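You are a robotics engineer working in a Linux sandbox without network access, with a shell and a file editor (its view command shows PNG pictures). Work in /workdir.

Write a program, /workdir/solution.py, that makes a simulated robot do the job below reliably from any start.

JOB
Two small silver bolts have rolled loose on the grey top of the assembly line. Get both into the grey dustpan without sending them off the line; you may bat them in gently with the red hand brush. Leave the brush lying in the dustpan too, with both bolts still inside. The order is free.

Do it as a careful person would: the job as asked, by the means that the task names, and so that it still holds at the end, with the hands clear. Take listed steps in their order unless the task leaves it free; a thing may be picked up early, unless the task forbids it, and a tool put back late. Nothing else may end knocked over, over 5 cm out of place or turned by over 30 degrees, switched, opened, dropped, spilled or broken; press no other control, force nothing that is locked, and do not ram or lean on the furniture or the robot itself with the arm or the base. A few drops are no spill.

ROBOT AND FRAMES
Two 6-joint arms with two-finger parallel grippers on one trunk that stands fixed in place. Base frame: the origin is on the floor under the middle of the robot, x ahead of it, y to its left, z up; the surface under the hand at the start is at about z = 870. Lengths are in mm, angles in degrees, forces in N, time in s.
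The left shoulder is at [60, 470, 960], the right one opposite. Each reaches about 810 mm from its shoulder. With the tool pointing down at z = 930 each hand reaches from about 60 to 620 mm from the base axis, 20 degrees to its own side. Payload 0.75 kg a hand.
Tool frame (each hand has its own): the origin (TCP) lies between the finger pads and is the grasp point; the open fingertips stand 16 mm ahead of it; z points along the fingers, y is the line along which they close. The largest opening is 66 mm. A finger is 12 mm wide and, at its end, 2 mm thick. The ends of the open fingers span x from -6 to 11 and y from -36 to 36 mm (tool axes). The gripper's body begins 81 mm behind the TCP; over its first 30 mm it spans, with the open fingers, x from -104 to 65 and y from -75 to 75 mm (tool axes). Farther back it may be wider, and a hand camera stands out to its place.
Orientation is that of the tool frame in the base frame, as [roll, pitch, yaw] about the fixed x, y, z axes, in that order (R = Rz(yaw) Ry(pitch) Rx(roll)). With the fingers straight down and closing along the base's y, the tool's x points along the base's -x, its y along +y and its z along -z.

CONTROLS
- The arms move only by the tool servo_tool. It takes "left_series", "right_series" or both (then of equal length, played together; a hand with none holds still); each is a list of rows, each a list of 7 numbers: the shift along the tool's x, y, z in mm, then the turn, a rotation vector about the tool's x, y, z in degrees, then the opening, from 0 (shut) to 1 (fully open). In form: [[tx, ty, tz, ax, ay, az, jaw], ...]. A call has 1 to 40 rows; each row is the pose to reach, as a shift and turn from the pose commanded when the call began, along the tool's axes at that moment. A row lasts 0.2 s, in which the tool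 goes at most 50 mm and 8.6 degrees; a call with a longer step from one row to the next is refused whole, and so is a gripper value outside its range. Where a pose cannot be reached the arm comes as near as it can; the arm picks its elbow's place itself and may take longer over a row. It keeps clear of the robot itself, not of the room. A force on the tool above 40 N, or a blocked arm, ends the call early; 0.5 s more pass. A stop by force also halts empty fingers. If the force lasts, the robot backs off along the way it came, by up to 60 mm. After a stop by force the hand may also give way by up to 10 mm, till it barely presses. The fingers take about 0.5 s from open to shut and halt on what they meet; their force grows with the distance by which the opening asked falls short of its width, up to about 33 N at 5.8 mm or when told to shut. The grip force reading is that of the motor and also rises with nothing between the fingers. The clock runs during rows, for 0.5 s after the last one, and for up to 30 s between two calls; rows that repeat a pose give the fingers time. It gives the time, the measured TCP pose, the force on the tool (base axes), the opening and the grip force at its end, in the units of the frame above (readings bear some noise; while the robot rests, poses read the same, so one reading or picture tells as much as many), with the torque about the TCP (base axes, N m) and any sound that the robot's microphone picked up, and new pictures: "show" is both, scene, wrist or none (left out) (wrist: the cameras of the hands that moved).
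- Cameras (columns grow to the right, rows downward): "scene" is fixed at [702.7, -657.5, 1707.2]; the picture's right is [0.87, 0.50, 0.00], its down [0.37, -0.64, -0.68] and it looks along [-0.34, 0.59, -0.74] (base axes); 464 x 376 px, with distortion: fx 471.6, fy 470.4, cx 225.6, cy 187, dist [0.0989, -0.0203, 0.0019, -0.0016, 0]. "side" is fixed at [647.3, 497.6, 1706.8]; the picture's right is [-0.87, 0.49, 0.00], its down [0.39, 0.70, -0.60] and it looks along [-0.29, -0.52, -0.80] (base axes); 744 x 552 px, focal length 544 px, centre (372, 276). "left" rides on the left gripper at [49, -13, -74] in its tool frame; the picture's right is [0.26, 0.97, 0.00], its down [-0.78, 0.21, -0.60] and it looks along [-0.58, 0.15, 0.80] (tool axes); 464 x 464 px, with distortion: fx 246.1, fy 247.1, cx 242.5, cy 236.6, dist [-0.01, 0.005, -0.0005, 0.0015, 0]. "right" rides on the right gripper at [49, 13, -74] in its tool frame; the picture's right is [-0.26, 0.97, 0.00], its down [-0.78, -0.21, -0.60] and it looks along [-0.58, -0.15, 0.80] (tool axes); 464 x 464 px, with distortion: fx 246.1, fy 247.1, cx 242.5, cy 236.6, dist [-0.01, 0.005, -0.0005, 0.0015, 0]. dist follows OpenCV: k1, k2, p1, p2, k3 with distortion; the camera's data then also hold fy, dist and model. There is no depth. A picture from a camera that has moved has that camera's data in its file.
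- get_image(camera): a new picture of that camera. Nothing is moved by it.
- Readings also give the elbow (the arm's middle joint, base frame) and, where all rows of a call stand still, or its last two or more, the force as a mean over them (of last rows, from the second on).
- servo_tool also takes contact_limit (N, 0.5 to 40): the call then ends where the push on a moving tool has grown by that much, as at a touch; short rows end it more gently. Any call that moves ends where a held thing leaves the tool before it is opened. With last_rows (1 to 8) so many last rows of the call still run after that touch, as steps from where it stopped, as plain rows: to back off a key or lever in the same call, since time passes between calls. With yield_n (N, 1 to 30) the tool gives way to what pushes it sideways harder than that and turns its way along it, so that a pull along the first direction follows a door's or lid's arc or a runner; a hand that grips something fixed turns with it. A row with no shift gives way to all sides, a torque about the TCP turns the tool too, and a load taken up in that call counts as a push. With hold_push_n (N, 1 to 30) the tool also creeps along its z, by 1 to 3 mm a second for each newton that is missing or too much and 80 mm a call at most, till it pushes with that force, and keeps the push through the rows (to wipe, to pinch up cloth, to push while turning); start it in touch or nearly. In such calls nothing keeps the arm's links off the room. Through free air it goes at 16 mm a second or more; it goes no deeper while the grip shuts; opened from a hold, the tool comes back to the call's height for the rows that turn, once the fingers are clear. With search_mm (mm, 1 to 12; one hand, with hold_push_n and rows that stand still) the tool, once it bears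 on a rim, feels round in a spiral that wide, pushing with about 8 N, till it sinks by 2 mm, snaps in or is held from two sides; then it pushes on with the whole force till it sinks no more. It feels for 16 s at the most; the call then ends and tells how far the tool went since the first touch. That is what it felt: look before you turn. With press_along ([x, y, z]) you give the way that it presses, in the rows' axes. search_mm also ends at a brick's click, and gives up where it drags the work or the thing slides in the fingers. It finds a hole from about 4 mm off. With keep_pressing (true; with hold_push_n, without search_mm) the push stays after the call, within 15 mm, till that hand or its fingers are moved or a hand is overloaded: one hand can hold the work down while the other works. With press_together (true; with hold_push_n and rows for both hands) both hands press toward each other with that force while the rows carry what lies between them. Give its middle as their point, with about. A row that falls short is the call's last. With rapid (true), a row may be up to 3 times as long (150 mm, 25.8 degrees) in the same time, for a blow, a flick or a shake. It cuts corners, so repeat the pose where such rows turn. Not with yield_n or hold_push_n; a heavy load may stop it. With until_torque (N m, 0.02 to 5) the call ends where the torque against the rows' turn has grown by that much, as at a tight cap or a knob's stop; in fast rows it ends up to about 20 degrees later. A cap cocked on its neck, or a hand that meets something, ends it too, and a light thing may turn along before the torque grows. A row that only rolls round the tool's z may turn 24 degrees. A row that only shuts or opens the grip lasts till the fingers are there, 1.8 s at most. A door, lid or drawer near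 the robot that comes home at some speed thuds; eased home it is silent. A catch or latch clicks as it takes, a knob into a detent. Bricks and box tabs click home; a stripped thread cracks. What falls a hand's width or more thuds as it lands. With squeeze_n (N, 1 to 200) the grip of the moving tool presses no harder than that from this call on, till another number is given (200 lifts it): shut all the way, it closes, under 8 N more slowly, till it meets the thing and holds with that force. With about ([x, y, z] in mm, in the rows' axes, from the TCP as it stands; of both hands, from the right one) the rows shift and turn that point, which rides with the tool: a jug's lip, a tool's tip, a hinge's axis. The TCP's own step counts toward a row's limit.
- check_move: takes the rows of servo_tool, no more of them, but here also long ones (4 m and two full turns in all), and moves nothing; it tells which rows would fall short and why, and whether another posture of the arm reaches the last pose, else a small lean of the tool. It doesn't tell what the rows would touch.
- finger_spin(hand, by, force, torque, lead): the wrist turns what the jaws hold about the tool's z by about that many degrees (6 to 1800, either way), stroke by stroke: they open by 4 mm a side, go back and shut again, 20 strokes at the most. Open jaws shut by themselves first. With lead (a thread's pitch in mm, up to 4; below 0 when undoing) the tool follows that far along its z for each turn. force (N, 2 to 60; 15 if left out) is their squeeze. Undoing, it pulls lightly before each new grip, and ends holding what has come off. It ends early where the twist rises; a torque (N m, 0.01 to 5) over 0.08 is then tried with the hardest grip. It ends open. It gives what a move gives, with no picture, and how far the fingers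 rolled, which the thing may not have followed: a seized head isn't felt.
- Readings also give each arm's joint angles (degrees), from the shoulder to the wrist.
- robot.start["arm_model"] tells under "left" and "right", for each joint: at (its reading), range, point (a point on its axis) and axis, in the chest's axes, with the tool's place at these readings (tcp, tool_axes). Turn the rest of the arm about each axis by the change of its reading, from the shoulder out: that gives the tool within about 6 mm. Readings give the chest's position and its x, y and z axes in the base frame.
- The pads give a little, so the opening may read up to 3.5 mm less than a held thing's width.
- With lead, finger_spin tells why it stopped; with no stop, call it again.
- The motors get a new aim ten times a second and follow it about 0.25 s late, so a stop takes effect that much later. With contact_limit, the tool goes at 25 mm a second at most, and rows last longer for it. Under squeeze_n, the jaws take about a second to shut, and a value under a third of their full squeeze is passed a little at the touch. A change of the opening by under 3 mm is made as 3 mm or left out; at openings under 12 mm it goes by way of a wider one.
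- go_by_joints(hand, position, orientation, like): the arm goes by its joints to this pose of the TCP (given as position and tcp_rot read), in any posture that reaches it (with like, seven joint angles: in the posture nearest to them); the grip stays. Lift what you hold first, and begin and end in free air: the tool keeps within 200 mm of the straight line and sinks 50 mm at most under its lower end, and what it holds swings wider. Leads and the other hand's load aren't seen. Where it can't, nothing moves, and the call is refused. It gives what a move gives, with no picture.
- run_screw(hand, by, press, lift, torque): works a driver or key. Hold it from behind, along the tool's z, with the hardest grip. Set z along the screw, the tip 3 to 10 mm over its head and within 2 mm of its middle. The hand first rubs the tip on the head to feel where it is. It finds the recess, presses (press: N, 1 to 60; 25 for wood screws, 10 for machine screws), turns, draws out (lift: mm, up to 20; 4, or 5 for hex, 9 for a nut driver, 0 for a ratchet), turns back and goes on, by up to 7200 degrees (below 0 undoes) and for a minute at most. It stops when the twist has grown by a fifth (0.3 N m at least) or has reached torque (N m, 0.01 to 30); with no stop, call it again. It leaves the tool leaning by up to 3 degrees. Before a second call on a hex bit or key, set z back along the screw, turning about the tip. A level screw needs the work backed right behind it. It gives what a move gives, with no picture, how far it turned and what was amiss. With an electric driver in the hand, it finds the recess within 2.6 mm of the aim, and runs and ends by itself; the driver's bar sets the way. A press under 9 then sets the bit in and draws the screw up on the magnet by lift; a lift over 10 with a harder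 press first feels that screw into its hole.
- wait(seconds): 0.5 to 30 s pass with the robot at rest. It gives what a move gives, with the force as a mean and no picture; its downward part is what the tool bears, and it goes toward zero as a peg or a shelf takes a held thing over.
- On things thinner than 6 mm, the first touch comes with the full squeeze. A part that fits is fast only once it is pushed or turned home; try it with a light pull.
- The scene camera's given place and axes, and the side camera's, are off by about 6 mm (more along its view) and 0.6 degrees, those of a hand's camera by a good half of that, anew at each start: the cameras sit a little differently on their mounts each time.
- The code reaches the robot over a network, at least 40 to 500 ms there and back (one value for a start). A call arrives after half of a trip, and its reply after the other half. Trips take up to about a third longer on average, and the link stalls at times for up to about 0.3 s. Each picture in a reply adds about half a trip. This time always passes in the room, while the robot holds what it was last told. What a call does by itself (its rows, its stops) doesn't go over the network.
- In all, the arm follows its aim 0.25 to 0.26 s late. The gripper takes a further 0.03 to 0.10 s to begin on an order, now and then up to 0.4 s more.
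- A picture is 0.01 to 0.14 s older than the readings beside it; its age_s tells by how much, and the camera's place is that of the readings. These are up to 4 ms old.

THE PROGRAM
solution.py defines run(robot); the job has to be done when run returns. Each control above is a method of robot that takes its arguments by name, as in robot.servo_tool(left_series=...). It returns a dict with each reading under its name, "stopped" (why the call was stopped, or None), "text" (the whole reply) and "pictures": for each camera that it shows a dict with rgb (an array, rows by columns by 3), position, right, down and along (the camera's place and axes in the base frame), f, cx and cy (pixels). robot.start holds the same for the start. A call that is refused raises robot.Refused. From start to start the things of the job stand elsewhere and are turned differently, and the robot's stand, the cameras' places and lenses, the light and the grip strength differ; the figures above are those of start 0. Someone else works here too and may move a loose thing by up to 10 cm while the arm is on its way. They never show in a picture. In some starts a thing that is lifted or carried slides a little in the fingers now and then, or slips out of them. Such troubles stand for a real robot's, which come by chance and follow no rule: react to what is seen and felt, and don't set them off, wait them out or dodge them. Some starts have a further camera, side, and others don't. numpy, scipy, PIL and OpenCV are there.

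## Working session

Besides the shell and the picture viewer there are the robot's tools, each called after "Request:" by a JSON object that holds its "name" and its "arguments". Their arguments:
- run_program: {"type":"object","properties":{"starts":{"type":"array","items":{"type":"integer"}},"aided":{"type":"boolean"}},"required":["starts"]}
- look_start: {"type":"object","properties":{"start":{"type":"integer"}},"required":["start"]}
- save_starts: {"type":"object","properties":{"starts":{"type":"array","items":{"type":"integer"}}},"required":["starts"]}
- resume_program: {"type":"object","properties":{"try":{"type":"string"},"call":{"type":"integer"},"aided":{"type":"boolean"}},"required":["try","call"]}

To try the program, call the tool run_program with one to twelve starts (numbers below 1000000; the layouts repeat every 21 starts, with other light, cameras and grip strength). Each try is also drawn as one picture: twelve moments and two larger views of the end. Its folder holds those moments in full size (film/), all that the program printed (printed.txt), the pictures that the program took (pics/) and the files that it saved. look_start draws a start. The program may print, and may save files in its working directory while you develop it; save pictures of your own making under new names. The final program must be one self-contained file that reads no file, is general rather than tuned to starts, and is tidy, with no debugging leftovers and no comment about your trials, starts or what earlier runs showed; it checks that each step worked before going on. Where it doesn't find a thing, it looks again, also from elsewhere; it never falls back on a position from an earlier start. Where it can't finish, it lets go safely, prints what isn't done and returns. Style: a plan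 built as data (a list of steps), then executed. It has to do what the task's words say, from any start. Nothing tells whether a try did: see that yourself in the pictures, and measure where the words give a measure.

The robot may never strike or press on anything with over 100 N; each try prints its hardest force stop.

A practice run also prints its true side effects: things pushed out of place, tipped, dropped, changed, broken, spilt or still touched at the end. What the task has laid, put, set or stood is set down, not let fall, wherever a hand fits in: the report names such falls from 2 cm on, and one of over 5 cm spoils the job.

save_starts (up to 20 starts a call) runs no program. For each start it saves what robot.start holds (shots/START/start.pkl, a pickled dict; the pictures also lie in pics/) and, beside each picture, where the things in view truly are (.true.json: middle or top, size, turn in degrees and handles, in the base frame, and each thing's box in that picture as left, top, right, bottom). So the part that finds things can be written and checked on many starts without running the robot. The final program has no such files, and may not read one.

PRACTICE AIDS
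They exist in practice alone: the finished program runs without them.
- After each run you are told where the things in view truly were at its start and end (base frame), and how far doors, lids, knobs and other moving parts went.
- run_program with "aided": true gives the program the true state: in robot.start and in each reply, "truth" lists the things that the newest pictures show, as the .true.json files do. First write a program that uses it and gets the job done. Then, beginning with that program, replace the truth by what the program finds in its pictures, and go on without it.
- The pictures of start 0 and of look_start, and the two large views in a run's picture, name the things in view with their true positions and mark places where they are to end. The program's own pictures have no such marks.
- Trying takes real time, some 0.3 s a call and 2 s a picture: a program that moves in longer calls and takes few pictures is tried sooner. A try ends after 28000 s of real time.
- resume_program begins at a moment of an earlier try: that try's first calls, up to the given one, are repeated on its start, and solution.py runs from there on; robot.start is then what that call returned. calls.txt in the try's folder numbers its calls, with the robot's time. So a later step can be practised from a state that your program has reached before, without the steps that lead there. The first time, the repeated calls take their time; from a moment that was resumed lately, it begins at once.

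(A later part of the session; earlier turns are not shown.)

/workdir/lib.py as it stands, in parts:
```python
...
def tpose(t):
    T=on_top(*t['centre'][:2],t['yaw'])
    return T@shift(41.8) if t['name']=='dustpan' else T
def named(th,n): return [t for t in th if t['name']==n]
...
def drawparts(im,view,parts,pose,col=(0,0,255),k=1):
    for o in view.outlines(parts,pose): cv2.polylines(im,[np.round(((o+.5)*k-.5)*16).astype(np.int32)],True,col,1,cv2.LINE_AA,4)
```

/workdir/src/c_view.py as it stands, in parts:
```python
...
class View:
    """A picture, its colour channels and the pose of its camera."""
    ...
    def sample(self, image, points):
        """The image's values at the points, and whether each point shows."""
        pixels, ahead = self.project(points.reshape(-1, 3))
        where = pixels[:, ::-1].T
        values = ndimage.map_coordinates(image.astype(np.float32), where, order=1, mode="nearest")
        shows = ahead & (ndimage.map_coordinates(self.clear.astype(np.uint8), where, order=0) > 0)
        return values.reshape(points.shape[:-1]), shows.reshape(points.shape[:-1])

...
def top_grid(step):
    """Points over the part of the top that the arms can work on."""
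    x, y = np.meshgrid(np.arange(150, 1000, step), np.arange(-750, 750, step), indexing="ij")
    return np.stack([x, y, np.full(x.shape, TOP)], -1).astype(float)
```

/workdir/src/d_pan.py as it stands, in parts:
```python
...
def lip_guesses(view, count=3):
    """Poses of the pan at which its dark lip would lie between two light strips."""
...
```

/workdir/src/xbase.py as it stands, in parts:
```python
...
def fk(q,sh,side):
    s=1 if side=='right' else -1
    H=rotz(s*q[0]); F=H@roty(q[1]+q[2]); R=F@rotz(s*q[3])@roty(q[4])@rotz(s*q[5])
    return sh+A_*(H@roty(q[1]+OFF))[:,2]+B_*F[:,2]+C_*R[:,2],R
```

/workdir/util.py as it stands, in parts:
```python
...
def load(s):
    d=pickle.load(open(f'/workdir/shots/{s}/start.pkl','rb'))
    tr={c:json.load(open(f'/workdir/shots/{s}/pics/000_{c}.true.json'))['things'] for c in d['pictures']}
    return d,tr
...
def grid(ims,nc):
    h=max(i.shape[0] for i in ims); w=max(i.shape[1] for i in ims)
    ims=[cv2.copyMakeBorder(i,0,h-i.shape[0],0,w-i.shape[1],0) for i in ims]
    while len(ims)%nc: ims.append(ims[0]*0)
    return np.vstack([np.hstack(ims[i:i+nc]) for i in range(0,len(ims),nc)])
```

```bash
cd /workdir && cat src/c_view.py src/d_pan.py && cat lib.py util.py t10.py
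```

```text
# ---------------------------------------------------------------- pictures

class View:
    """A picture, its colour channels and the pose of its camera."""

    def __init__(self, picture):
        self.pose = shift(*picture["position"])
        axes = np.column_stack([picture[name] for name in ("right", "down", "along")])
        self.pose[:3, :3] = Rotation.from_matrix(axes).as_matrix()
        self.focal = np.array([picture["f"], picture.get("fy", picture["f"])])
        self.centre = np.array([picture["cx"], picture["cy"]]) - 0.5
        self.lens = np.asarray(picture.get("dist", np.zeros(5)), float)
        colour = np.log(cv2.GaussianBlur(picture["rgb"].astype(np.float32), (0, 0), 0.7) + 10)
        self.grey = colour.mean(2)
        self.green = colour[..., 1] - (colour[..., 0] + colour[..., 2]) / 2
        self.red = colour[..., 0] - colour[..., 1]
        self.clear = np.ones(self.grey.shape, bool)     # not hidden by the fingers
        self.pivot = self.pose[:3, 3]                   # the point that the pose errs about
        self.doubt = np.array([2.0, 0.1, 0.1])          # likely error in height and in tilt

    def project(self, points):
        """Pixels of the points, and whether each lies in front of the camera."""
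        local = (points - self.pose[:3, 3]) @ self.pose[:3, :3]
        x, y = (local[:, :2] / np.maximum(local[:, 2:], 5.0)).T
        k1, k2, p1, p2, k3 = self.lens
        r = np.minimum(x * x + y * y, 2.0)
        gain = 1 + r * (k1 + r * (k2 + r * k3))
        bound = np.clip([x, y], -1.5, 1.5)
        skew = 2 * (p2 * bound[0] + p1 * bound[1])
        flat = np.stack([x * gain + bound[0] * skew + p2 * r, y * gain + bound[1] * skew + p1 * r], 1)
        return flat * self.focal + self.centre, local[:, 2] > 12

    def ground(self, pixels, height=0.0):
        """Where the pixels' rays come down to that height over the top."""
        matrix = np.array([[self.focal[0], 0, self.centre[0]], [0, self.focal[1], self.centre[1]], [0, 0, 1]])
        flat = cv2.undistortPoints(np.asarray(pixels, float).reshape(-1, 1, 2), matrix, self.lens)[:, 0]
        rays = np.c_[flat, np.ones(len(flat))] @ self.pose[:3, :3].T
        eye = self.pose[:3, 3]
        return eye + rays * (TOP + height - eye[2]) / np.minimum(rays[:, 2:], -1e-3)

    def sample(self, image, points):
        """The image's values at the points, and whether each point shows."""
        pixels, ahead = self.project(points.reshape(-1, 3))
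        where = pixels[:, ::-1].T
        values = ndimage.map_coordinates(image.astype(np.float32), where, order=1, mode="nearest")
        shows = ahead & (ndimage.map_coordinates(self.clear.astype(np.uint8), where, order=0) > 0)
        return values.reshape(points.shape[:-1]), shows.reshape(points.shape[:-1])

    def scale(self, point):
        """Pixels to a millimetre at the point."""
        return self.focal[0] / max((point - self.pose[:3, 3]) @ self.pose[:3, 2], 20.0)

    def outlines(self, parts, pose):
        pixels, ahead = self.project(carry(pose, np.vstack(parts)))
        ends = np.cumsum([len(part) for part in parts])
        return [cv2.convexHull(pixels[end - len(part):end].astype(np.float32))[:, 0]
                for part, end in zip(parts, ends) if ahead[end - len(part):end].mean() > 0.7]

    def silhouette(self, parts, pose, grow=0):
        mask = np.zeros(self.grey.shape, np.uint8)
        for outline in self.outlines(parts, pose):
            cv2.fillConvexPoly(mask, np.round(outline * 16).astype(np.int32), 1, shift=4)
        return cv2.dilate(mask, np.ones((2 * grow + 1,) * 2, np.uint8)) > 0

    def cover(self, evidence, parts, pose):
        """The sum of the evidence under a shape's silhouette, in fractions of pixels."""
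        outlines = self.outlines(parts, pose)
        if not outlines:
            return 0.0
        corners = np.vstack(outlines)
        low = np.clip(np.floor(corners.min(0)), 0, evidence.shape[::-1]).astype(int)
        high = np.clip(np.ceil(corners.max(0)) + 1, 0, evidence.shape[::-1]).astype(int)
        width, height = high - low
        if min(width, height) < 1:
            return 0.0
        fine = int(np.clip(300 / np.sqrt(width * height), 1, 8))
        mask = np.zeros((height * fine, width * fine), np.uint8)
        for outline in outlines:
            corners = ((outline - low + 0.5) * fine - 0.5) * 16
            cv2.fillConvexPoly(mask, np.round(corners).astype(np.int32), 255, shift=4)
        mask = cv2.resize(mask, (width, height), interpolation=cv2.INTER_AREA)
        return float((evidence[low[1]:high[1], low[0]:high[0]] * mask).sum()) / 255

    def erring(self, error):
        """How the world seems to move if the camera's height and tilt are off by the error."""
        return shift(*self.pivot) @ nudge([0, 0, error[0], error[1], error[2], 0]) @ shift(*-self.pivot)


def climb(score, steps, rounds=2):
    """The values near zero at which the score is greatest, and that score."""
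    steps = np.asarray(steps, float)
    best = np.zeros(len(steps))
    for size in 0.5 ** np.arange(rounds):
        result = minimize(lambda x: -score(x * steps), best, method="Nelder-Mead", options=dict(
            initial_simplex=np.vstack([best, best + size * np.eye(len(steps))]), xatol=0.03, fatol=np.inf))
        best = result.x
    return best * steps, -result.fun


def top_grid(step):
    """Points over the part of the top that the arms can work on."""
    x, y = np.meshgrid(np.arange(150, 1000, step), np.arange(-750, 750, step), indexing="ij")
    return np.stack([x, y, np.full(x.shape, TOP)], -1).astype(float)


# ------------------------------------------------------ finding the dustpan

Sighting = namedtuple("Sighting", "pose score points pixels normals")


def lip_guesses(view, count=3):
    """Poses of the pan at which its dark lip would lie between two light strips."""
    step = 5.0
    grid = top_grid(step)
    grey, shows = view.sample(view.grey, grid)
    shows = shows.astype(np.float32)
    x, y = np.meshgrid(*[np.arange(-32, 33) * step] * 2, indexing="ij")

    def mean_over(kernel, share):
        kernel = kernel.astype(np.float32) / kernel.sum()
        weight = cv2.filter2D(shows, -1, kernel, borderType=cv2.BORDER_CONSTANT)
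        total = cv2.filter2D(grey * shows, -1, kernel, borderType=cv2.BORDER_CONSTANT)
        return np.where(weight > share, total / np.maximum(weight, share), np.nan)

    yaws = np.arange(0, 180, 7.5)
    scores = []
    for yaw in np.radians(yaws):
        u, v = x * np.cos(yaw) + y * np.sin(yaw), y * np.cos(yaw) - x * np.sin(yaw)
        contrasts = []
        for middle in (-72, 0, 72):
            band = abs(v - middle) < 36
            lip = mean_over(band & (abs(u) < 14), 0.5)
            sides = [mean_over(band & (abs(u - offset) < 12), 0.3) for offset in (-44, 44)]
            contrasts.append(np.minimum(np.minimum(*sides) - lip, 0.6))
        lip = mean_over((abs(v) < 108) & (abs(u) < 14), 0.3)
        ends = [mean_over((abs(v - end) < 14) & (abs(u) < 20), 0.3) - lip for end in (-142, 142)]
        scores.append(np.nan_to_num(contrasts, nan=0.1).sum(0)
                      + 0.7 * np.nan_to_num(np.minimum(ends, 0.5), nan=0.2).sum(0))
    scores = np.array(scores)
    best = scores.max(0)
    guesses = []
    for _ in range(count):
        cell = np.unravel_index(best.argmax(), best.shape)
        if best[cell] < 0.9:
            break
        yaw = yaws[scores[:, cell[0], cell[1]].argmax()]
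        guesses += [on_top(*grid[cell][:2], yaw + flip) @ shift(-(PAN_LIP + PAN_FRONT) / 2) for flip in (0, 180)]
        best[np.linalg.norm(grid - grid[cell], axis=-1) < 70] = 0
    return guesses


def pan_edges_in_sight(eye):
    """Which edge points the pan's own walls leave in sight from the eye (pan's frame)."""
    points, rays = PAN_EDGE_POINTS, eye - PAN_EDGE_POINTS
    hidden = np.zeros(len(points), bool)
    for axis, wall in ((0, PAN_BACK), (1, -PAN_SIDE), (1, PAN_SIDE)):
        share = (wall - points[:, axis]) / np.where(abs(rays[:, axis]) < 1e-6, 1e-6, rays[:, axis])
        x, y, z = (points + share[:, None] * rays).T
        hidden |= ((share > 1e-3) & (share < 1) & (x > PAN_BACK - 1) & (abs(y) < PAN_SIDE + 1)
                   & (z < np.interp(x, PAN_WALL_X, PAN_WALL_Z, right=0) - 1))
    return ~hidden


def match_pan_edges(view, channels, pose, radius):
    """For the pan's edge points in sight, the nearest strong edges of the picture."""
    chosen = pan_edges_in_sight(carry(invert(pose), view.pose[:3, 3]))
    chosen &= view.sample(view.grey, carry(pose, PAN_EDGE_POINTS))[1]
    points = PAN_EDGE_POINTS[chosen]
    pixels = view.project(carry(pose, points))[0]
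    along = view.project(carry(pose, points + 5 * PAN_EDGE_DIRECTIONS[chosen]))[0] - pixels
    normals = along[:, ::-1] * (-1, 1) / np.maximum(np.linalg.norm(along, axis=1, keepdims=True), 1e-6)
    offsets = np.arange(-radius - 1, radius + 1.1, 0.5)
    probes = (pixels[:, None, None] + normals[:, None, None] * offsets[:, None, None]
              + along[:, None, None] * np.linspace(-1.2, 1.2, 5)[:, None])
    where = [probes[..., 1], probes[..., 0]]
    strength = np.sqrt(sum(
        np.gradient(ndimage.map_coordinates(channel, where, order=1, mode="nearest").mean(2), axis=1) ** 2
        for channel in channels))
    strength *= ndimage.map_coordinates(view.clear.astype(np.uint8), where, order=0).min(2)
    strength = np.minimum(strength, 0.03 + 0.1 * strength)
    best = (strength * np.exp(-0.5 * (offsets / radius) ** 2)).argmax(1)
    found = strength[np.arange(len(points)), best] > 0.008
    return points, pixels + normals * offsets[best, None], normals, found


def edge_errors(view, pose, points, pixels, normals):
    return ((view.project(carry(pose, points))[0] - pixels) * normals).sum(1)


def fit_pan(view, guess):
    """Fit the pan's edges, allowing for an error in the camera's height and tilt."""
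    channels = view.grey, 4 * cv2.GaussianBlur(view.green, (0, 0), 1.0)
    scale = min(view.scale(guess[:3, 3]), 1.0)
    spread = np.r_[40, 40, 12, view.doubt]

    def flat(x):
        return guess @ shift(x[0], x[1]) @ turn("z", x[2])

    def seen(x):
        return view.erring(x[3:]) @ flat(x)

    x = np.zeros(6)
    for radius in np.maximum(np.array([20, 13, 8, 5, 3, 2]) * scale, 2):
        *matches, found = match_pan_edges(view, channels, seen(x), radius)
        if found.sum() < 20:
            return Sighting(guess, 0.0, *matches)
        matches = [values[found] for values in matches]
        x = least_squares(lambda x: np.r_[edge_errors(view, seen(x), *matches) / (radius / 4 + 0.3), x / spread],
                          x, loss="cauchy", max_nfev=6).x
    *matches, found = match_pan_edges(view, channels, seen(x), 4)
    good = found & (abs(edge_errors(view, seen(x), *matches)) < 1.5)
    return Sighting(flat(x), good.sum() / (len(good) + 15), *(values[good] for values in matches))


def find_pan(view, expected=None):
    """The best sighting of the dustpan in a picture, or None."""
    sightings = [] if expected is None else [fit_pan(view, expected)]
    if not sightings or sightings[0].score < 0.72:
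        sightings += [fit_pan(view, guess) for guess in lip_guesses(view)]
    best = max(sightings, key=lambda sighting: sighting.score, default=None)
    return best if best and best.score > 0.55 else None

import glob,pickle,json,time,sys
for f in sorted(glob.glob('/workdir/src/[a-n]_*.py')): exec(compile(open(f).read(),f,'exec'))
from util import load,grid
np.set_printoptions(suppress=True,precision=1,linewidth=170)
def tpose(t):
    T=on_top(*t['centre'][:2],t['yaw'])
    return T@shift(41.8) if t['name']=='dustpan' else T
def named(th,n): return [t for t in th if t['name']==n]
def err(T,G): return np.r_[T[:2,3]-G[:2,3],wrap(yaw_of(T)-yaw_of(G))]
def pic(view):
    r=view.red; g=view.green; m=view.grey
    # invert channels
    G=m+2*g/3; R=G+r; B=3*m-G-R
    return np.clip(np.exp(np.dstack([B,G,R]))-10,0,255).astype(np.uint8)
def drawparts(im,view,parts,pose,col=(0,0,255),k=1):
    for o in view.outlines(parts,pose): cv2.polylines(im,[np.round(((o+.5)*k-.5)*16).astype(np.int32)],True,col,1,cv2.LINE_AA,4)
import pickle,json,numpy as np,cv2
def load(s):
    d=pickle.load(open(f'/workdir/shots/{s}/start.pkl','rb'))
    tr={c:json.load(open(f'/workdir/shots/{s}/pics/000_{c}.true.json'))['things'] for c in d['pictures']}
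    return d,tr
def proj(p,P):
    P=np.atleast_2d(P)-p['position']
    z=P@p['along']; x=P@p['right']/z; y=P@p['down']/z
    k1,k2,p1,p2,k3=p.get('dist',np.zeros(5))
    r=x*x+y*y; g=1+k1*r+k2*r*r+k3*r**3
    xd=x*g+2*p1*x*y+p2*(r+2*x*x); yd=y*g+p1*(r+2*y*y)+2*p2*x*y
    return np.c_[p['f']*xd+p['cx'],p.get('fy',p['f'])*yd+p['cy']]
def grid(ims,nc):
    h=max(i.shape[0] for i in ims); w=max(i.shape[1] for i in ims)
    ims=[cv2.copyMakeBorder(i,0,h-i.shape[0],0,w-i.shape[1],0) for i in ims]
    while len(ims)%nc: ims.append(ims[0]*0)
    return np.vstack([np.hstack(ims[i:i+nc]) for i in range(0,len(ims),nc)])
from lib import *
E=[]
for s in range(40):
    d,tr=load(s); G=tpose(named(tr['scene'],'dustpan')[0])
    for c in('scene','side'):
        t=time.time(); v=View(d['pictures'][c]); ss=sorted([fit_pan(v,g) for g in lip_guesses(v)],key=lambda s:-s.score)
        e=err(ss[0].pose,G) if ss else np.full(3,999); E.append(e)
        oth=[round(x.score,2) for x in ss if np.abs(err(x.pose,G)).max()>35]
        if not ss or ss[0].score<.72 or np.abs(e).max()>20 or (oth and max(oth)>.5): print(s,c,e,ss and round(ss[0].score,2),oth,round(time.time()-t,1))
print(np.sqrt(np.median(np.square(E),0)),time.time()-t)
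```

```bash
cd /workdir && cat src/xbase.py; cat src/x2.py; ls runs shots | head -80
```

```text
import pickle, time
import numpy as np, cv2
from scipy.spatial.transform import Rotation as Rot

def rotz(a): return Rot.from_euler('z', a, degrees=True).as_matrix()
def roty(a): return Rot.from_euler('y', a, degrees=True).as_matrix()
DOWN = np.diag([-1., 1., -1.])
def tool(heading, tilt=0.): return rotz(heading) @ roty(-tilt) @ DOWN
LOG=[]
class Arm:
    def __init__(s, robot, side):
        s.robot, s.side = robot, side
        s.r = robot.start
        s.cp, s.cR = s.p.copy(), s.R.copy()
        s.jaw = 1.
        s.sh = np.array(robot.start['arm_model'][side]['point'][1])+np.array(robot.start['chest position'])
    @property
    def p(s): return np.array(s.r[s.side+'_position'], float)
    @property
    def R(s): return Rot.from_euler('xyz', s.r[s.side+'_tcp_rot'], degrees=True).as_matrix()
    def radial(s,p): return np.degrees(np.arctan2(p[1]-s.sh[1],p[0]-s.sh[0]))
    def go(s, p, R, jaw=None, step=30., show='none', hold=0, tag='', **kw):
        if jaw is not None: s.jaw = jaw
        d = s.cR.T @ (np.array(p,float)-s.cp); w = Rot.from_matrix(s.cR.T@R).as_rotvec(degrees=True)
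        n = int(min(40-hold,max(1,np.ceil(max(np.linalg.norm(d)/step, np.linalg.norm(w)/5.2)*1.0))))
        u = (1-np.cos(np.pi*np.arange(1,n+1)/n))/2
        rows=[[*map(float,d*a),*map(float,w*a),s.jaw] for a in u]; rows+= [rows[-1]]*hold
        if show!='none': kw['show']=show
        s.r = s.robot.servo_tool(**{s.side+'_series':rows}, **kw)
        s.cp, s.cR = np.array(p,float), R
        e=s.p-s.cp; er=Rot.from_matrix(s.R@s.cR.T).as_rotvec(degrees=True)
        print(f"{s.side} {tag} t={s.r['time_s']} cmd={np.round(s.cp)} err={np.round(e,1)} rot={np.round(er,1)} F={s.r[s.side+'_force']} w={s.r[s.side+'_grip_width']} q={s.r[s.side+'_joint angles']} stop={s.r['stopped']}")
        LOG.append(dict(side=s.side,tag=tag,cp=s.cp,cR=s.cR,r=s.r))
        return s.r
def thing(robot,name): return [t for t in robot.start['truth'] if t['name']==name]
def save(): pickle.dump(LOG,open('log.pkl','wb'))
A_,B_,C_,OFF=305.85,300.,200.,11.23
def ik(p,R,sh,side):
    W=np.asarray(p,float)-C_*R[:,2]-sh; h=np.degrees(np.arctan2(W[1],W[0])); r=np.hypot(W[0],W[1])
    c=(W@W-A_**2-B_**2)/(2*A_*B_)
    if c>np.cos(np.radians(16)): return None
    b=np.arccos(c); al=np.arctan2(r,W[2])-np.arctan2(B_*np.sin(b),A_+B_*np.cos(b))
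    M=(rotz(h)@roty(np.degrees(al+b))).T@R; e=Rot.from_matrix(M).as_euler('ZYZ',degrees=True); s=1 if side=='right' else -1
    return np.array([s*h,np.degrees(al)-OFF,np.degrees(b)+OFF,s*e[0],e[1],s*e[2]])
def fk(q,sh,side):
    s=1 if side=='right' else -1
    H=rotz(s*q[0]); F=H@roty(q[1]+q[2]); R=F@rotz(s*q[3])@roty(q[4])@rotz(s*q[5])
    return sh+A_*(H@roty(q[1]+OFF))[:,2]+B_*F[:,2]+C_*R[:,2],R
def run(robot):
    L=Arm(robot,'left'); Rr=Arm(robot,'right')
    t=thing(robot,'dustpan')[0]; a=np.radians(t['yaw']); pan=np.array(t['centre'])+60*np.array([np.cos(a),np.sin(a),0])
    rng=np.random.default_rng(1)
    for A,O,sg in((L,Rr,1),(Rr,L,-1)):
        O.go([300,-sg*400,1150],tool(O.radial([300,-sg*400])))
        p=np.array([330,sg*200,1100.]); r=robot.go_by_joints(hand=A.side,position=list(p),orientation=list(Rot.from_matrix(tool(A.radial(p))).as_euler('xyz',degrees=True)),like=A.r[A.side+'_joint angles'])
        print(r['text'][:450]); A.r=r; A.cp=p; A.cR=tool(A.radial(p)); A.go(p,A.cR,hold=1,tag='sync')
        n=0
        while n<9:
            tl=rng.uniform(-10,45); dh=rng.uniform(-70,70); z=rng.uniform(1000,1080); hd=A.radial(pan)+dh
            back=rng.uniform(30,130)+tl*1.5
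            p=np.array([pan[0]-back*np.cos(np.radians(hd)),pan[1]-back*np.sin(np.radians(hd)),z]); R=tool(hd,tl)
            q=ik(p,R,A.sh,A.side)
            if q is None or q[4]>118 or p[0]>640: continue
            n+=1; A.go(p,R,hold=3,show='wrist',tag='pan')
            for k in range(2):
                q=q+rng.normal(size=6)*.8; q[2]=max(q[2],27); A.go(*fk(q,A.sh,A.side),hold=2,tag='small')
        if sg==1:
            p=np.array([450,430,930.]); R=tool(A.radial(p)); A.go(p+[0,0,120],R); A.go(p,R,hold=2)
            r=robot.servo_tool(left_series=[[0,0,0,0,0,0,1.]]*20,hold_push_n=3); print(r['text']); LOG.append(dict(side='left',tag='push',r=r,cp=p,cR=R))
            r=robot.servo_tool(left_series=[[0,0,0,0,0,0,1.]]*3,show='wrist'); print(r['text'][:300]); LOG.append(dict(side='left',tag='push2',r=r,cp=p,cR=R))
            r=robot.servo_tool(left_series=[[0,0,-40,0,0,0,1.]]*3); print(r['text'][:300])
            r=robot.servo_tool(left_series=[[0,0,4.*k,0,0,0,1.] for k in range(1,16)],contact_limit=10); print(r['text']); LOG.append(dict(side='left',tag='push3',r=r,cp=p,cR=R))
            r=robot.servo_tool(left_series=[[0,0,-40.*k,0,0,0,1.] for k in range(1,5)]); print(r['text'][:300])
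            A.cp=p+[0,0,110]
    save()
runs:
003_start0
004_start12
004_start16
004_start5
004_start8

shots:
0
1
10
11
12
13
14
15
16
17
18
19
2
20
21
22
23
24
25
26
27
28
29
3
30
31
32
33
34
35
36
37
38
39
4
5
6
7
8
9
```

```bash
cd /workdir && cat > t11.py <<'E'
from lib import *
ims=[]
for s,c in ((8,'side'),(29,'side'),(28,'scene'),(37,'scene')):
    d,tr=load(s); G=tpose(named(tr['scene'],'dustpan')[0]); v=View(d['pictures'][c])
    im=d['pictures'][c]['rgb'][...,::-1].copy()
    for g in lip_guesses(v)[::2]:
        drawparts(im,v,[box((84,130),(-120,120),(1,))],g,(0,255,255))
    ims.append(cv2.resize(im,(744,552)))
cv2.imwrite('v/a.png',grid(ims,2))
E
python3 t11.py; ls runs/004_start5; cat runs/004_start5/calls.txt | head -20
```

```text
calls.txt
film
film.png
log.pkl
pics
printed.txt
solution.py
1 3.1 s servo_tool
2 4.7 s go_by_joints
3 5.8 s servo_tool
4 10.0 s servo_tool
5 11.6 s servo_tool
6 12.9 s servo_tool
7 17.5 s servo_tool
8 19.0 s servo_tool
9 20.4 s servo_tool
10 23.7 s servo_tool
11 25.2 s servo_tool
12 26.6 s servo_tool
13 28.5 s servo_tool
14 30.1 s servo_tool
15 31.4 s servo_tool
16 35.6 s servo_tool
17 37.1 s servo_tool
18 38.4 s servo_tool
19 42.8 s servo_tool
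20 44.3 s servo_tool
```

View /workdir/v/a.png

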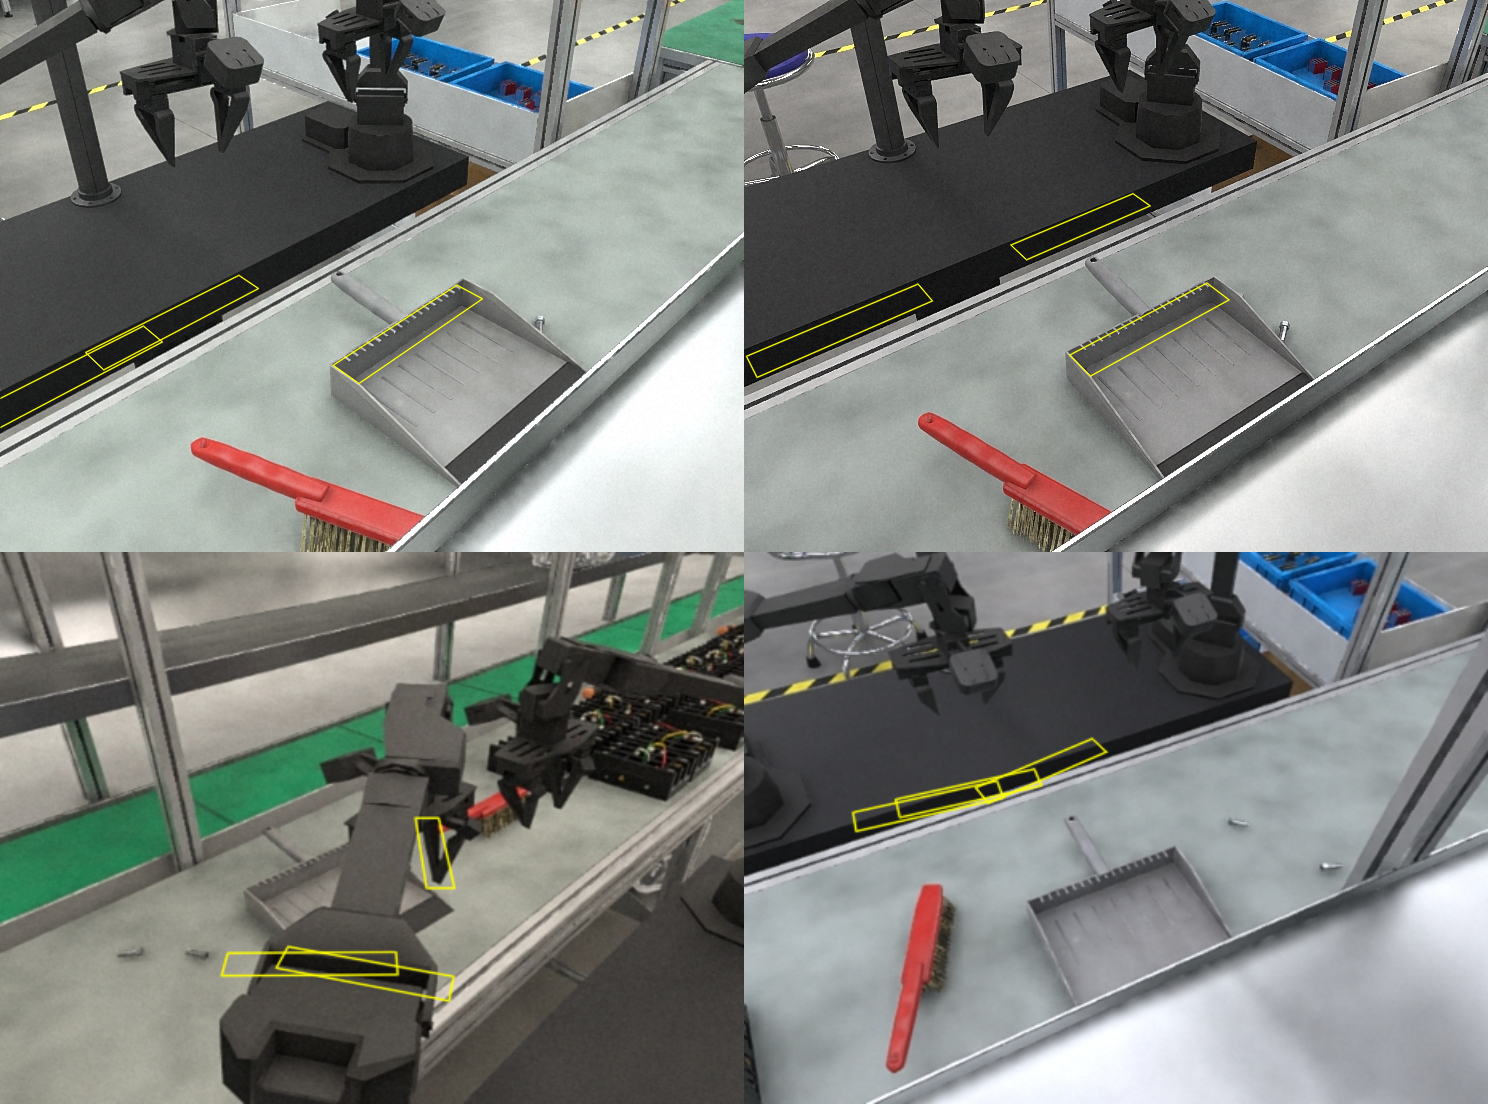

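```bash
cd /workdir && for f in t6.py t7.py t8.py t9.py t5.py; do echo "## $f"; cat $f; echo; done; sed -n 1,200p fit0.py | grep -n -A12 "def fingermask"
```

```text
## t6.py
from fit0 import *
exec(open('src/xbase.py').read())
np.set_printoptions(suppress=True,precision=1,linewidth=170)
out=[]
for s in (5,8,12,16):
    L=pickle.load(open(f'runs/004_start{s}/log.pkl','rb'))
    t=[t for t in load(s)[1]['scene'] if t['name']=='dustpan'][0]
    for side in('left','right'):
        sh=np.array([60,470 if side=='left' else -470,960.]); D=[]
        for e in L:
            if e['side']!=side or e['tag']!='pan': continue
            r=e['r'];p=r['pictures'][side];piv=np.array(r[side+'_position'])
            b=fitcam(p,t,piv,fingermask(side)); x=b[1]; q=np.delete(r[side+'_joint angles'],2)
            out.append((s,side,q,x,b[0],len(b[2]),p,t,piv))
            if b[0]>.75*len(b[2]) and len(b[2])>50: D.append((q,x))
        def res(z):
            o=[]
            for q,x in D:
                p0,R0=fk(q,sh,side);p1,R1=fk(q+z[:6],sh,side)
                o.append(np.r_[p1-p0+R0@z[6:9]-x[:3],(Rot.from_matrix(R1@R0.T).as_rotvec(degrees=True)-x[3:])*4])
            return np.array(o)
        z=least_squares(lambda z:np.r_[res(z).ravel(),z[:6]*.5,z[6:]/3],np.zeros(9),loss='soft_l1',f_scale=2).x
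        X=np.array([x for q,x in D])
        print(s,side,len(D),'mean',X.mean(0),'sd',X.std(0),'| offs',z,'res',np.sqrt((res(z)**2).mean(0))/[1,1,1,4,4,4])
pickle.dump(out,open('obs1.pkl','wb'))

## t7.py
from util import *
ims=[]
for c in('left','right'):
    A=np.array([load(s)[0]['pictures'][c]['rgb'].astype(float).mean(2) for s in range(40)])
    M=(A<60).mean(0)
    ims.append(cv2.resize((M*255).astype(np.uint8)[120:320,110:370],None,fx=3.5,fy=3.5,interpolation=cv2.INTER_NEAREST))
ims=[cv2.cvtColor(i,cv2.COLOR_GRAY2BGR) for i in ims]
top=np.hstack(ims)
r=[]
for s,c in[(0,'side'),(7,'side'),(17,'scene'),(18,'side'),(6,'scene'),(15,'scene')]:
    d,tr=load(s);p=d['pictures'][c]
    y,x=np.meshgrid(np.arange(700,-800,-2.5),np.arange(1000,100,-2.5))
    q=proj(p,np.c_[x.ravel(),y.ravel(),np.full(x.size,870)]).reshape(*x.shape,2).astype(np.float32)
    im=cv2.remap(p['rgb'][:,:,::-1].copy(),q[...,0],q[...,1],cv2.INTER_LINEAR)
    for X in range(200,1000,100): cv2.putText(im,f'-{X}',(0,int((1000-X)/2.5)+4),0,.4,(0,255,255))
    for Y in range(-600,700,200): cv2.putText(im,f'|{Y}',(int((700-Y)/2.5),12),0,.4,(0,255,255))
    cv2.putText(im,str(s),(560,350),0,.6,(0,255,255),2); r.append(im)
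cv2.imwrite('v/a.png',grid([top,grid(r,3)],1))

## t8.py
from util import *
def ch(p):
    f=np.log(cv2.GaussianBlur(p['rgb'].astype(np.float32),(0,0),1.0)+10)
    return f[...,1]-(f[...,0]+f[...,2])/2, f[...,2]-f[...,0]
ims=[]
def add(p):
    c,b=ch(p); im=p['rgb'][:,:,::-1]
    ims.append(cv2.resize(np.hstack([im,cv2.cvtColor(np.clip(128+c*1200,0,255).astype(np.uint8),cv2.COLOR_GRAY2BGR)]),(620,300),interpolation=cv2.INTER_AREA))
for s,c in[(3,'scene'),(4,'scene'),(12,'scene'),(17,'scene'),(15,'side'),(6,'scene')]: add(load(s)[0]['pictures'][c])
O=pickle.load(open('obs1.pkl','rb'))
for i in(0,9,18,27,36,45,54,63): add(O[i][6])
L=pickle.load(open('runs/003_start0/log.pkl','rb')); add(L[13]['r']['pictures']['left'])
cv2.imwrite('v/a.png',grid(ims,3))

## t9.py
from util import *
from scipy.spatial.transform import Rotation as Rot
def toolcam(d,side):
    p=dict(d['pictures'][side]); R=Rot.from_euler('xyz',d[side+'_tcp_rot'],degrees=True).as_matrix(); o=np.array(d[side+'_position'])
    p['position']=(p['position']-o)@R
    for k in('right','down','along'): p[k]=p[k]@R
    return p
if __name__=='__main__':
    ims=[]
    for y in(33,-33):
        acc=[]
        for s in range(40):
            d,_=load(s)
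            for side,sg in(('left',1),('right',-1)):
                p=toolcam(d,side)
                if s<2 and y>0: print(side,p['position'],p['along'],p['f'],p['cx'],p['cy'])
                z,x=np.meshgrid(np.arange(-90,30,.2),np.arange(-50,50,.2))
                P=np.c_[x.ravel(),np.full(x.size,y*sg),z.ravel()]
                q=proj(p,P); q[(P-p['position'])@p['along']<8]=-10; q=q.reshape(*x.shape,2).astype(np.float32)
                g=p['rgb'].mean(2).astype(np.float32); acc.append(cv2.remap(g,q[...,0]-.5,q[...,1]-.5,cv2.INTER_LINEAR))
        im=cv2.cvtColor(np.clip((np.median(acc,0)/200)**.6*255,0,255).astype(np.uint8),cv2.COLOR_GRAY2BGR)
        for v in range(-90,50,10):
            cv2.putText(im,f'|{v}',((v+90)*5,12),0,.4,(0,255,255)); cv2.putText(im,f'-{v}',(0,(v+50)*5+4),0,.4,(0,255,255))
        ims.append(im)
    for s,c in[(8,'side'),(5,'side'),(18,'side'),(5,'scene')]:
        d,_=load(s);p=d['pictures'][c]; side='left' if (s,c)!=(5,'scene') and (s,c)!=(8,'side') else 'right'
        R=Rot.from_euler('xyz',d[side+'_tcp_rot'],degrees=True).as_matrix(); o=np.array(d[side+'_position'])
        q=proj(p,o-60*R[:,2])[0]; k=500/(250*p['f']/np.linalg.norm(o-p['position']))
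        M=np.array([[k,0,300-k*q[0]],[0,k,250-k*q[1]]]); im=cv2.warpAffine((255*(p['rgb'][:,:,::-1]/255.)**.6).astype(np.uint8),M,(600,500),flags=cv2.INTER_CUBIC)
        for z,x0,x1,y in[(-81,-104,65,75),(16,-6,11,36)]:
            Q=proj(p,np.array([[x0,-y,z],[x1,-y,z],[x1,y,z],[x0,y,z]])@R.T+o)*k+M[:,2]; cv2.polylines(im,[Q.astype(np.int32)],True,(0,0,255))
        ims.append(im)
    cv2.imwrite('v/a.png',grid(ims,3))

## t5.py
from util import *
exec(open('src/xbase.py').read())
np.set_printoptions(suppress=True,precision=2,linewidth=170)
rows=[]
for s in (5,8,12,16):
    L=pickle.load(open(f'runs/004_start{s}/log.pkl','rb'))
    for side in('right','left'):
        sh=np.array([60,470 if side=='left' else -470,960.]); prev=None
        for e in L:
            if e['side']!=side or e['tag'] not in('pan','small','sync'): continue
            r=e['r']; q=np.delete(r[side+'_joint angles'],2); qc=ik(e['cp'],e['cR'],sh,side)
            if qc is None: continue
            if prev is not None:
                # direction at the end of the straight path
                p0,R0=prev[2],prev[3]; w=Rot.from_matrix(R0.T@e['cR']).as_rotvec()
                qb=ik(p0+.9*(e['cp']-p0),R0@Rot.from_rotvec(.9*w).as_matrix(),sh,side)
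                rows.append((s,side,e['tag'],q,qc,prev[0],prev[1],qb))
            prev=(q,qc,e['cp'],e['cR'])
for j in range(6):
    for tag in('pan','small'):
        o=f'joint {j} {tag}: '
        for sg in(1,-1):
            x=[(r[3][j]-r[4][j]) for r in rows if r[2]==tag and sg*(r[3][j]-r[5][j])>(3 if tag=='pan' else .15) and r[7] is not None and sg*(r[4][j]-r[7][j])>0]
            if x: o+=f' dir{sg:+d} n={len(x)} mean {np.mean(x):.2f} sd {np.std(x):.2f} [{min(x):.2f},{max(x):.2f}]'
        x=[(r[3][j]-r[4][j]) for r in rows if r[2]==tag and abs(r[3][j]-r[5][j])<=.15]
        if x: o+=f' stuck n={len(x)} [{min(x):.2f},{max(x):.2f}]'
        print(o)
for r in rows:
    if r[0]==16 and r[1]=='left': print(r[2][:3],r[3][1:3],'dq',r[3]-r[5],'err',r[3]-r[4])
print('----')
def lev(q):
    a=np.radians; e=A_*np.sin(a(q[1]+OFF)); f=B_*np.sin(a(q[1]+q[2])); t=C_*np.sin(a(q[1]+q[2]+q[4]))
    return e,f,t
for j in(1,2):
  for sg in(1,-1):
    R=[r for r in rows if sg*(r[3][j]-r[5][j])>(3 if r[2]=='pan' else .2) and r[7] is not None and sg*(r[4][j]-r[7][j])>0 and r[3][2]>42]
    X=np.array([[1,lev(r[3])[0]/300,lev(r[3])[2]/200] for r in R]); y=np.array([r[3][j]-r[4][j] for r in R])
    c=np.linalg.lstsq(X,y,rcond=None)[0]; print(j,sg,len(R),c,np.std(y-X@c),y.mean(),X[:,1].min(),X[:,1].max())

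50:def fingermask(side):
51-    m=np.ones((464,464),np.uint8)
52-    a=np.array([[0,190],[180,162],[188,200],[70,464],[0,464]]); b=np.array([[318,225],[335,200],[464,270],[464,464],[355,464]])
53-    if side=='right': a=np.array([[0,275],[160,198],[178,225],[130,464],[0,464]]); b=np.array([[318,155],[464,165],[464,464],[440,464],[318,198]])
54-    cv2.fillPoly(m,[a],0);cv2.fillPoly(m,[b],0); return m
55-def fitcam(p,t,piv,mask,m=PRM,x0=None,sig=(8,8,8,4,4,4)):
56-    R,o=frame(t); P,D=pts(m); Pw=P@R.T+o; Dw=D@R.T; F=feat(p); sig=np.array(sig,float)
57-    def score(x,r):
58-        q=moved(p,x,piv); v=visible(P,(q['position']-o)@R)&((Pw-q['position'])@q['along']>30)
59-        y,n,g=match(q,F,Pw[v],Dw[v],r,mask); e=((proj(q,Pw[v])-y)*n).sum(1); return (g*np.exp(-.5*(e/1.2)**2)).sum()
60-    best=None
61-    rng=np.random.default_rng(0)
62-    for tr in range(1 if x0 is not None else 8):
```

```bash
cd /workdir && python3 -c "
from lib import *
d,tr=load(0)
for k,v in d.items():
    if k=='pictures':
        for c,p in v.items(): print(c,{a:(b if a!='rgb' else b.shape) for a,b in p.items()})
    elif k!='text': print(k,v)
print(tr['scene'])
"
```

```text
stopped None
time_s 0.0
left_position [295.9, 195.1, 1120.4]
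left_tcp_rot [179.5, -0.4, 179.9]
left_force [-0.3, 0.1, -0.1]
left_torque [-0.01, 0.0, -0.03]
left_grip_width 66.1
left_grasp_force 0.1
left_joint angles [49.4, 2.2, 0.0, 75.7, 0.0, 102.7, 49.3]
left_elbow [107.0, 415.9, 1257.0]
right_position [267.7, -111.7, 1120.1]
right_tcp_rot [-179.5, -0.3, -180.0]
right_force [-0.4, -1.1, -0.8]
right_torque [-0.01, 0.0, 0.02]
right_grip_width 66.1
right_grasp_force 0.1
right_joint angles [59.9, 13.5, 0.0, 60.6, 0.0, 106.5, 59.8]
right_elbow [124.0, -359.0, 1237.9]
chest position [-0.2, -0.2, 959.8]
chest axes [[1.0, -0.0004, 0.0], [0.0004, 1.0, 0.0], [0.0, 0.0, 1.0]]
scene {'position': array([ 702.7, -657.5, 1707.2]), 'right': array([0.9, 0.5, 0. ]), 'down': array([ 0.4, -0.6, -0.7]), 'along': array([-0.3,  0.6, -0.7]), 'f': 471.6, 'cx': 225.6, 'cy': 187.0, 'fy': 470.4, 'dist': array([ 0.1, -0. ,  0. , -0. ,  0. ]), 'model': 'radial', 'age_s': 0.094, 'rgb': (376, 464, 3)}
right {'position': array([ 219.4,  -98.4, 1194.1]), 'right': array([ 0.3,  1. , -0. ]), 'down': array([ 0.8, -0.2,  0.6]), 'along': array([ 0.6, -0.2, -0.8]), 'f': 246.1, 'cx': 242.5, 'cy': 236.6, 'fy': 247.1, 'dist': array([-0.,  0., -0.,  0.,  0.]), 'model': 'radial', 'age_s': 0.099, 'rgb': (464, 464, 3)}
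left {'position': array([ 248.2,  181.7, 1193.8]), 'right': array([-0.3,  1. ,  0. ]), 'down': array([0.8, 0.2, 0.6]), 'along': array([ 0.6,  0.2, -0.8]), 'f': 246.1, 'cx': 242.5, 'cy': 236.6, 'fy': 247.1, 'dist': array([-0.,  0., -0.,  0.,  0.]), 'model': 'radial', 'age_s': 0.121, 'rgb': (464, 464, 3)}
side {'position': array([ 647.3,  497.6, 1706.8]), 'right': array([-0.9,  0.5,  0. ]), 'down': array([ 0.4,  0.7, -0.6]), 'along': array([-0.3, -0.5, -0.8]), 'f': 544.2, 'cx': 372.0, 'cy': 276.0, 'age_s': 0.105, 'rgb': (552, 744, 3)}
arm_model {'left': {'at': [49.36, 2.24, 0.0, 75.74, -0.01, 102.72, 49.27], 'range': [[-175.0, 175.0], [-104.0, 70.0], [0.0, 0.0], [2.0, 178.0], [-175.0, 175.0], [-105.0, 126.0], [-175.0, 175.0]], 'point': [[60.0, 470.0, -48.0], [60.0, 470.0, 0.0], [60.0, 470.0, 0.0], [106.4, 416.0, 297.4], [233.8, 267.5, 339.1], [297.5, 193.3, 360.0], [296.7, 194.3, 255.2]], 'axis': [[0.0, 0.0, -1.0], [0.7588, 0.6513, 0.0], [0.0, 0.0, 0.0], [0.7588, 0.6513, 0.0], [-0.637, 0.7422, -0.2084], [0.7588, 0.6513, 0.0001], [0.0078, -0.0092, 0.9999]], 'slides': [False, False, False, False, False, False, False], 'tcp': [296.0, 195.2, 160.2], 'tool_axes': [[-1.0, 0.0008, 0.007], [0.0008, 1.0, 0.0092], [-0.007, 0.0092, -0.9999]]}, 'right': {'at': [59.89, 13.5, 0.0, 60.64, 0.02, 106.48, 59.81], 'range': [[-175.0, 175.0], [-104.0, 70.0], [0.0, 0.0], [2.0, 178.0], [-175.0, 175.0], [-105.0, 126.0], [-175.0, 175.0]], 'point': [[60.0, -470.0, -48.1], [60.0, -470.0, 0.0], [60.0, -470.0, 0.0], [124.2, -359.3, 277.8], [220.7, -192.9, 332.5], [268.9, -109.7, 359.8], [268.4, -110.6, 255.1]], 'axis': [[0.0, 0.0, 1.0], [-0.8651, 0.5017, 0.0], [0.0, 0.0, 0.0], [-0.8651, 0.5017, 0.0], [0.4826, 0.8321, 0.2733], [-0.8651, 0.5016, 0.0004], [-0.0057, -0.0091, -0.9999]], 'slides': [False, False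, False, False, False, False, False], 'tcp': [267.9, -111.5, 160.1], 'tool_axes': [[-1.0, -0.0007, 0.0049], [-0.0007, 1.0, -0.0091], [-0.0049, -0.0091, -0.9999]]}}
[{'name': 'terminal bolt', 'centre': [554.0, 283.0, 875.0], 'size': [32.0, 14.0, 12.0], 'yaw': 167.0, 'tilt': 4, 'foot_top_z': [868.0, 882.0], 'box': [352, 157, 365, 166]}, {'name': 'dustpan', 'centre': [560.0, -15.0, 902.0], 'size': [343.0, 245.0, 64.0], 'yaw': 85.0, 'tilt': 0, 'foot_top_z': [870.0, 934.0], 'handles': [[551.0, -133.0, 919.0]], 'box': [257, 176, 398, 289]}, {'name': 'terminal bolt', 'centre': [525.0, 202.0, 875.0], 'size': [32.0, 14.0, 12.0], 'yaw': -139.0, 'tilt': 4, 'foot_top_z': [868.0, 882.0], 'box': [329, 172, 343, 179]}, {'name': 'hand brush', 'centre': [403.0, -360.0, 909.0], 'size': [284.0, 36.0, 78.0], 'yaw': 47.0, 'tilt': 0, 'foot_top_z': [870.0, 948.0], 'handles': [[345.0, -422.0, 933.0]], 'box': [78, 297, 240, 350]}]
```

```bash
cd /workdir && cat > t12.py <<'E'
from lib import *
exec(open('src/xbase.py').read())
O=pickle.load(open('obs1.pkl','rb'))
for s in (5,8,12,16):
    for side in('left','right'):
        sh=np.array([60,470 if side=='left' else -470,960.])
        D=[(o[2],o[3]) for o in O if o[0]==s and o[1]==side and o[4]>.75*o[5] and o[5]>50]
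        def res(z):
            o=[]
            for q,x in D:
                p0,R0=fk(q,sh,side);p1,R1=fk(q+z[:6],sh,side)
                o.append(np.r_[p1-p0+R0@z[6:9]-x[:3],(Rot.from_matrix(R1@R0.T).as_rotvec(degrees=True)-x[3:])*4])
            return np.array(o)
        z=least_squares(lambda z:np.r_[res(z).ravel(),z[:6]*.5,z[6:]/3],np.zeros(9),loss='soft_l1',f_scale=2).x
        X=np.array([x for q,x in D])
        print(s,side,len(D),'mean',X.mean(0),'sd',X.std(0),'| offs',z,'res',np.sqrt((res(z)**2).mean(0))/[1,1,1,4,4,4])
# fk vs reading
L=pickle.load(open('runs/004_start5/log.pkl','rb'))
for e in L[:40:4]:
    r=e['r'];side=e['side'];sh=np.array([60,470 if side=='left' else -470,960.])
    p,R=fk(np.delete(r[side+'_joint angles'],2),sh,side); print(p-r[side+'_position'],Rot.from_matrix(R@Rot.from_euler('xyz',r[side+'_tcp_rot'],degrees=True).as_matrix().T).as_rotvec(degrees=True),r['chest position'])
E
python3 t12.py
```

```text
5 left 9 mean [ 3.1  1.4  0.3 -1.5  2.9 -0.1] sd [2.6 4.4 1.8 0.9 0.7 0.8] | offs [-1.5 -0.  -0.2  3.5  1.2 -1.8 -6.   0.4  0.4] res [2.  1.5 2.9 0.3 0.3 0.4]
5 right 8 mean [-4.1  0.8  1.1  0.3 -1.4  2.9] sd [2.7 2.2 3.  0.8 1.3 0.7] | offs [-0.7 -1.1  1.1  1.5 -0.6 -4.5  2.5  7.   4.8] res [1.4 2.1 2.3 0.2 0.3 0.3]
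8 left 9 mean [4.6 2.  0.4 0.8 1.8 0.1] sd [3.2 3.5 2.4 0.5 0.3 0.9] | offs [-0.5  0.8 -0.8  0.4  2.1 -0.3 -8.1  1.6 -1.2] res [1.5 1.2 2.8 0.2 0.4 0.2]
8 right 9 mean [ 4.2  1.4 -1.1 -4.5 -1.2  0.6] sd [3.1 3.4 5.2 0.3 0.4 0.4] | offs [  1.2   1.   -0.7  -4.3   1.8   0.2 -10.   -3.2  -2.7] res [1.  2.  0.9 0.2 0.5 0.2]
12 left 9 mean [ 1.8 -3.9  3.4  1.7 -1.3 -2.8] sd [0.9 2.3 1.6 0.6 0.4 0.5] | offs [ 0.8  0.7 -1.2 -1.6  0.7 -2.2 -1.7  0.6 -1.4] res [0.8 1.9 1.2 0.4 0.3 0.3]
12 right 9 mean [-5.8 -9.2  5.5  0.3  0.8  3.8] sd [4.9 2.6 3.  1.3 1.4 0.7] | offs [-1.  -0.1 -0.5  3.2  0.7 -5.6  8.7 -1.1 -7.6] res [0.8 2.1 1.7 0.3 0.3 0.2]
16 left 9 mean [-1.6 -7.3  4.9 -0.  -2.8 -1.2] sd [2.5 1.8 3.7 0.5 0.3 0.7] | offs [ 1.4 -0.3 -0.1 -2.2 -1.6  0.4  1.5  3.3  2.3] res [1.7 1.6 1.6 0.2 0.3 0.3]
16 right 9 mean [-1.3 -3.  -0.  -1.   1.5 -0.2] sd [2.3 4.2 3.2 0.7 0.5 0.9] | offs [-0.5  0.6 -0.3  0.   1.5 -0.3 -3.9  3.8 -4.9] res [1.6 4.2 3.3 0.6 0.6 0.7]
[-0.   0.1 -0.1] [0.1 0.  0.1] [0.1, -0.0, 960.1]
[ 0.5  0.  -0. ] [-0.1  0.   0. ] [0.1, -0.0, 960.1]
[-0.1 -0.2 -0.4] [-0.   0.1 -0.1] [0.1, -0.0, 960.1]
[-0.  -0.5 -0.3] [ 0.   0.  -0.1] [0.1, -0.0, 960.1]
[ 0.4  0.3 -0.4] [ 0.  -0.1  0. ] [0.1, -0.0, 960.1]
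[ 0.2 -0.5 -0.1] [-0.   0.  -0.1] [0.1, -0.0, 960.1]
[-0.1 -0.4 -0.2] [-0.   0.1 -0. ] [0.1, -0.0, 960.1]
[ 0.2 -0.  -0.2] [ 0.1 -0.  -0.1] [0.1, -0.0, 960.1]
[ 0.3 -0.  -0.5] [-0.  0.  0.] [0.1, -0.0, 960.1]
[ 0.1  0.2 -0.2] [-0.1  0.   0.1] [0.1, -0.0, 960.1]
```

```bash
cd /workdir && cat > t13.py <<'E'
from lib import *
ims=[]
for s in (8,16,37,13):
    d,tr=load(s)
    for c in('scene','side'):
        p=d['pictures'][c]; print(s,c,p['position'])
        v=View(p); g=top_grid(2.5); im=np.dstack([v.sample(p['rgb'][...,k],g)[0]*v.sample(p['rgb'][...,k],g)[1] for k in(2,1,0)]).astype(np.uint8)[::-1,::-1].copy()
        for X in range(200,1000,100): cv2.putText(im,f'-{X}',(0,int((1000-X)/2.5)+4),0,.4,(0,255,255))
        ims.append(im)
cv2.imwrite('v/a.png',grid(ims,2))
E
python3 t13.py
```

```text
8 scene [ 783.9  581.9 1493. ]
8 side [1005.  -491.5 1493.4]
16 scene [ 941.7 -333.5 1759.1]
16 side [ 181.9 -472.2 1759. ]
37 scene [1021.7 -264.3 1729.4]
37 side [ 733.6  506.3 1729.1]
13 scene [ 779.8 1035.9 1706.8]
13 side [ 931.3 -366.5 1727.3]
```

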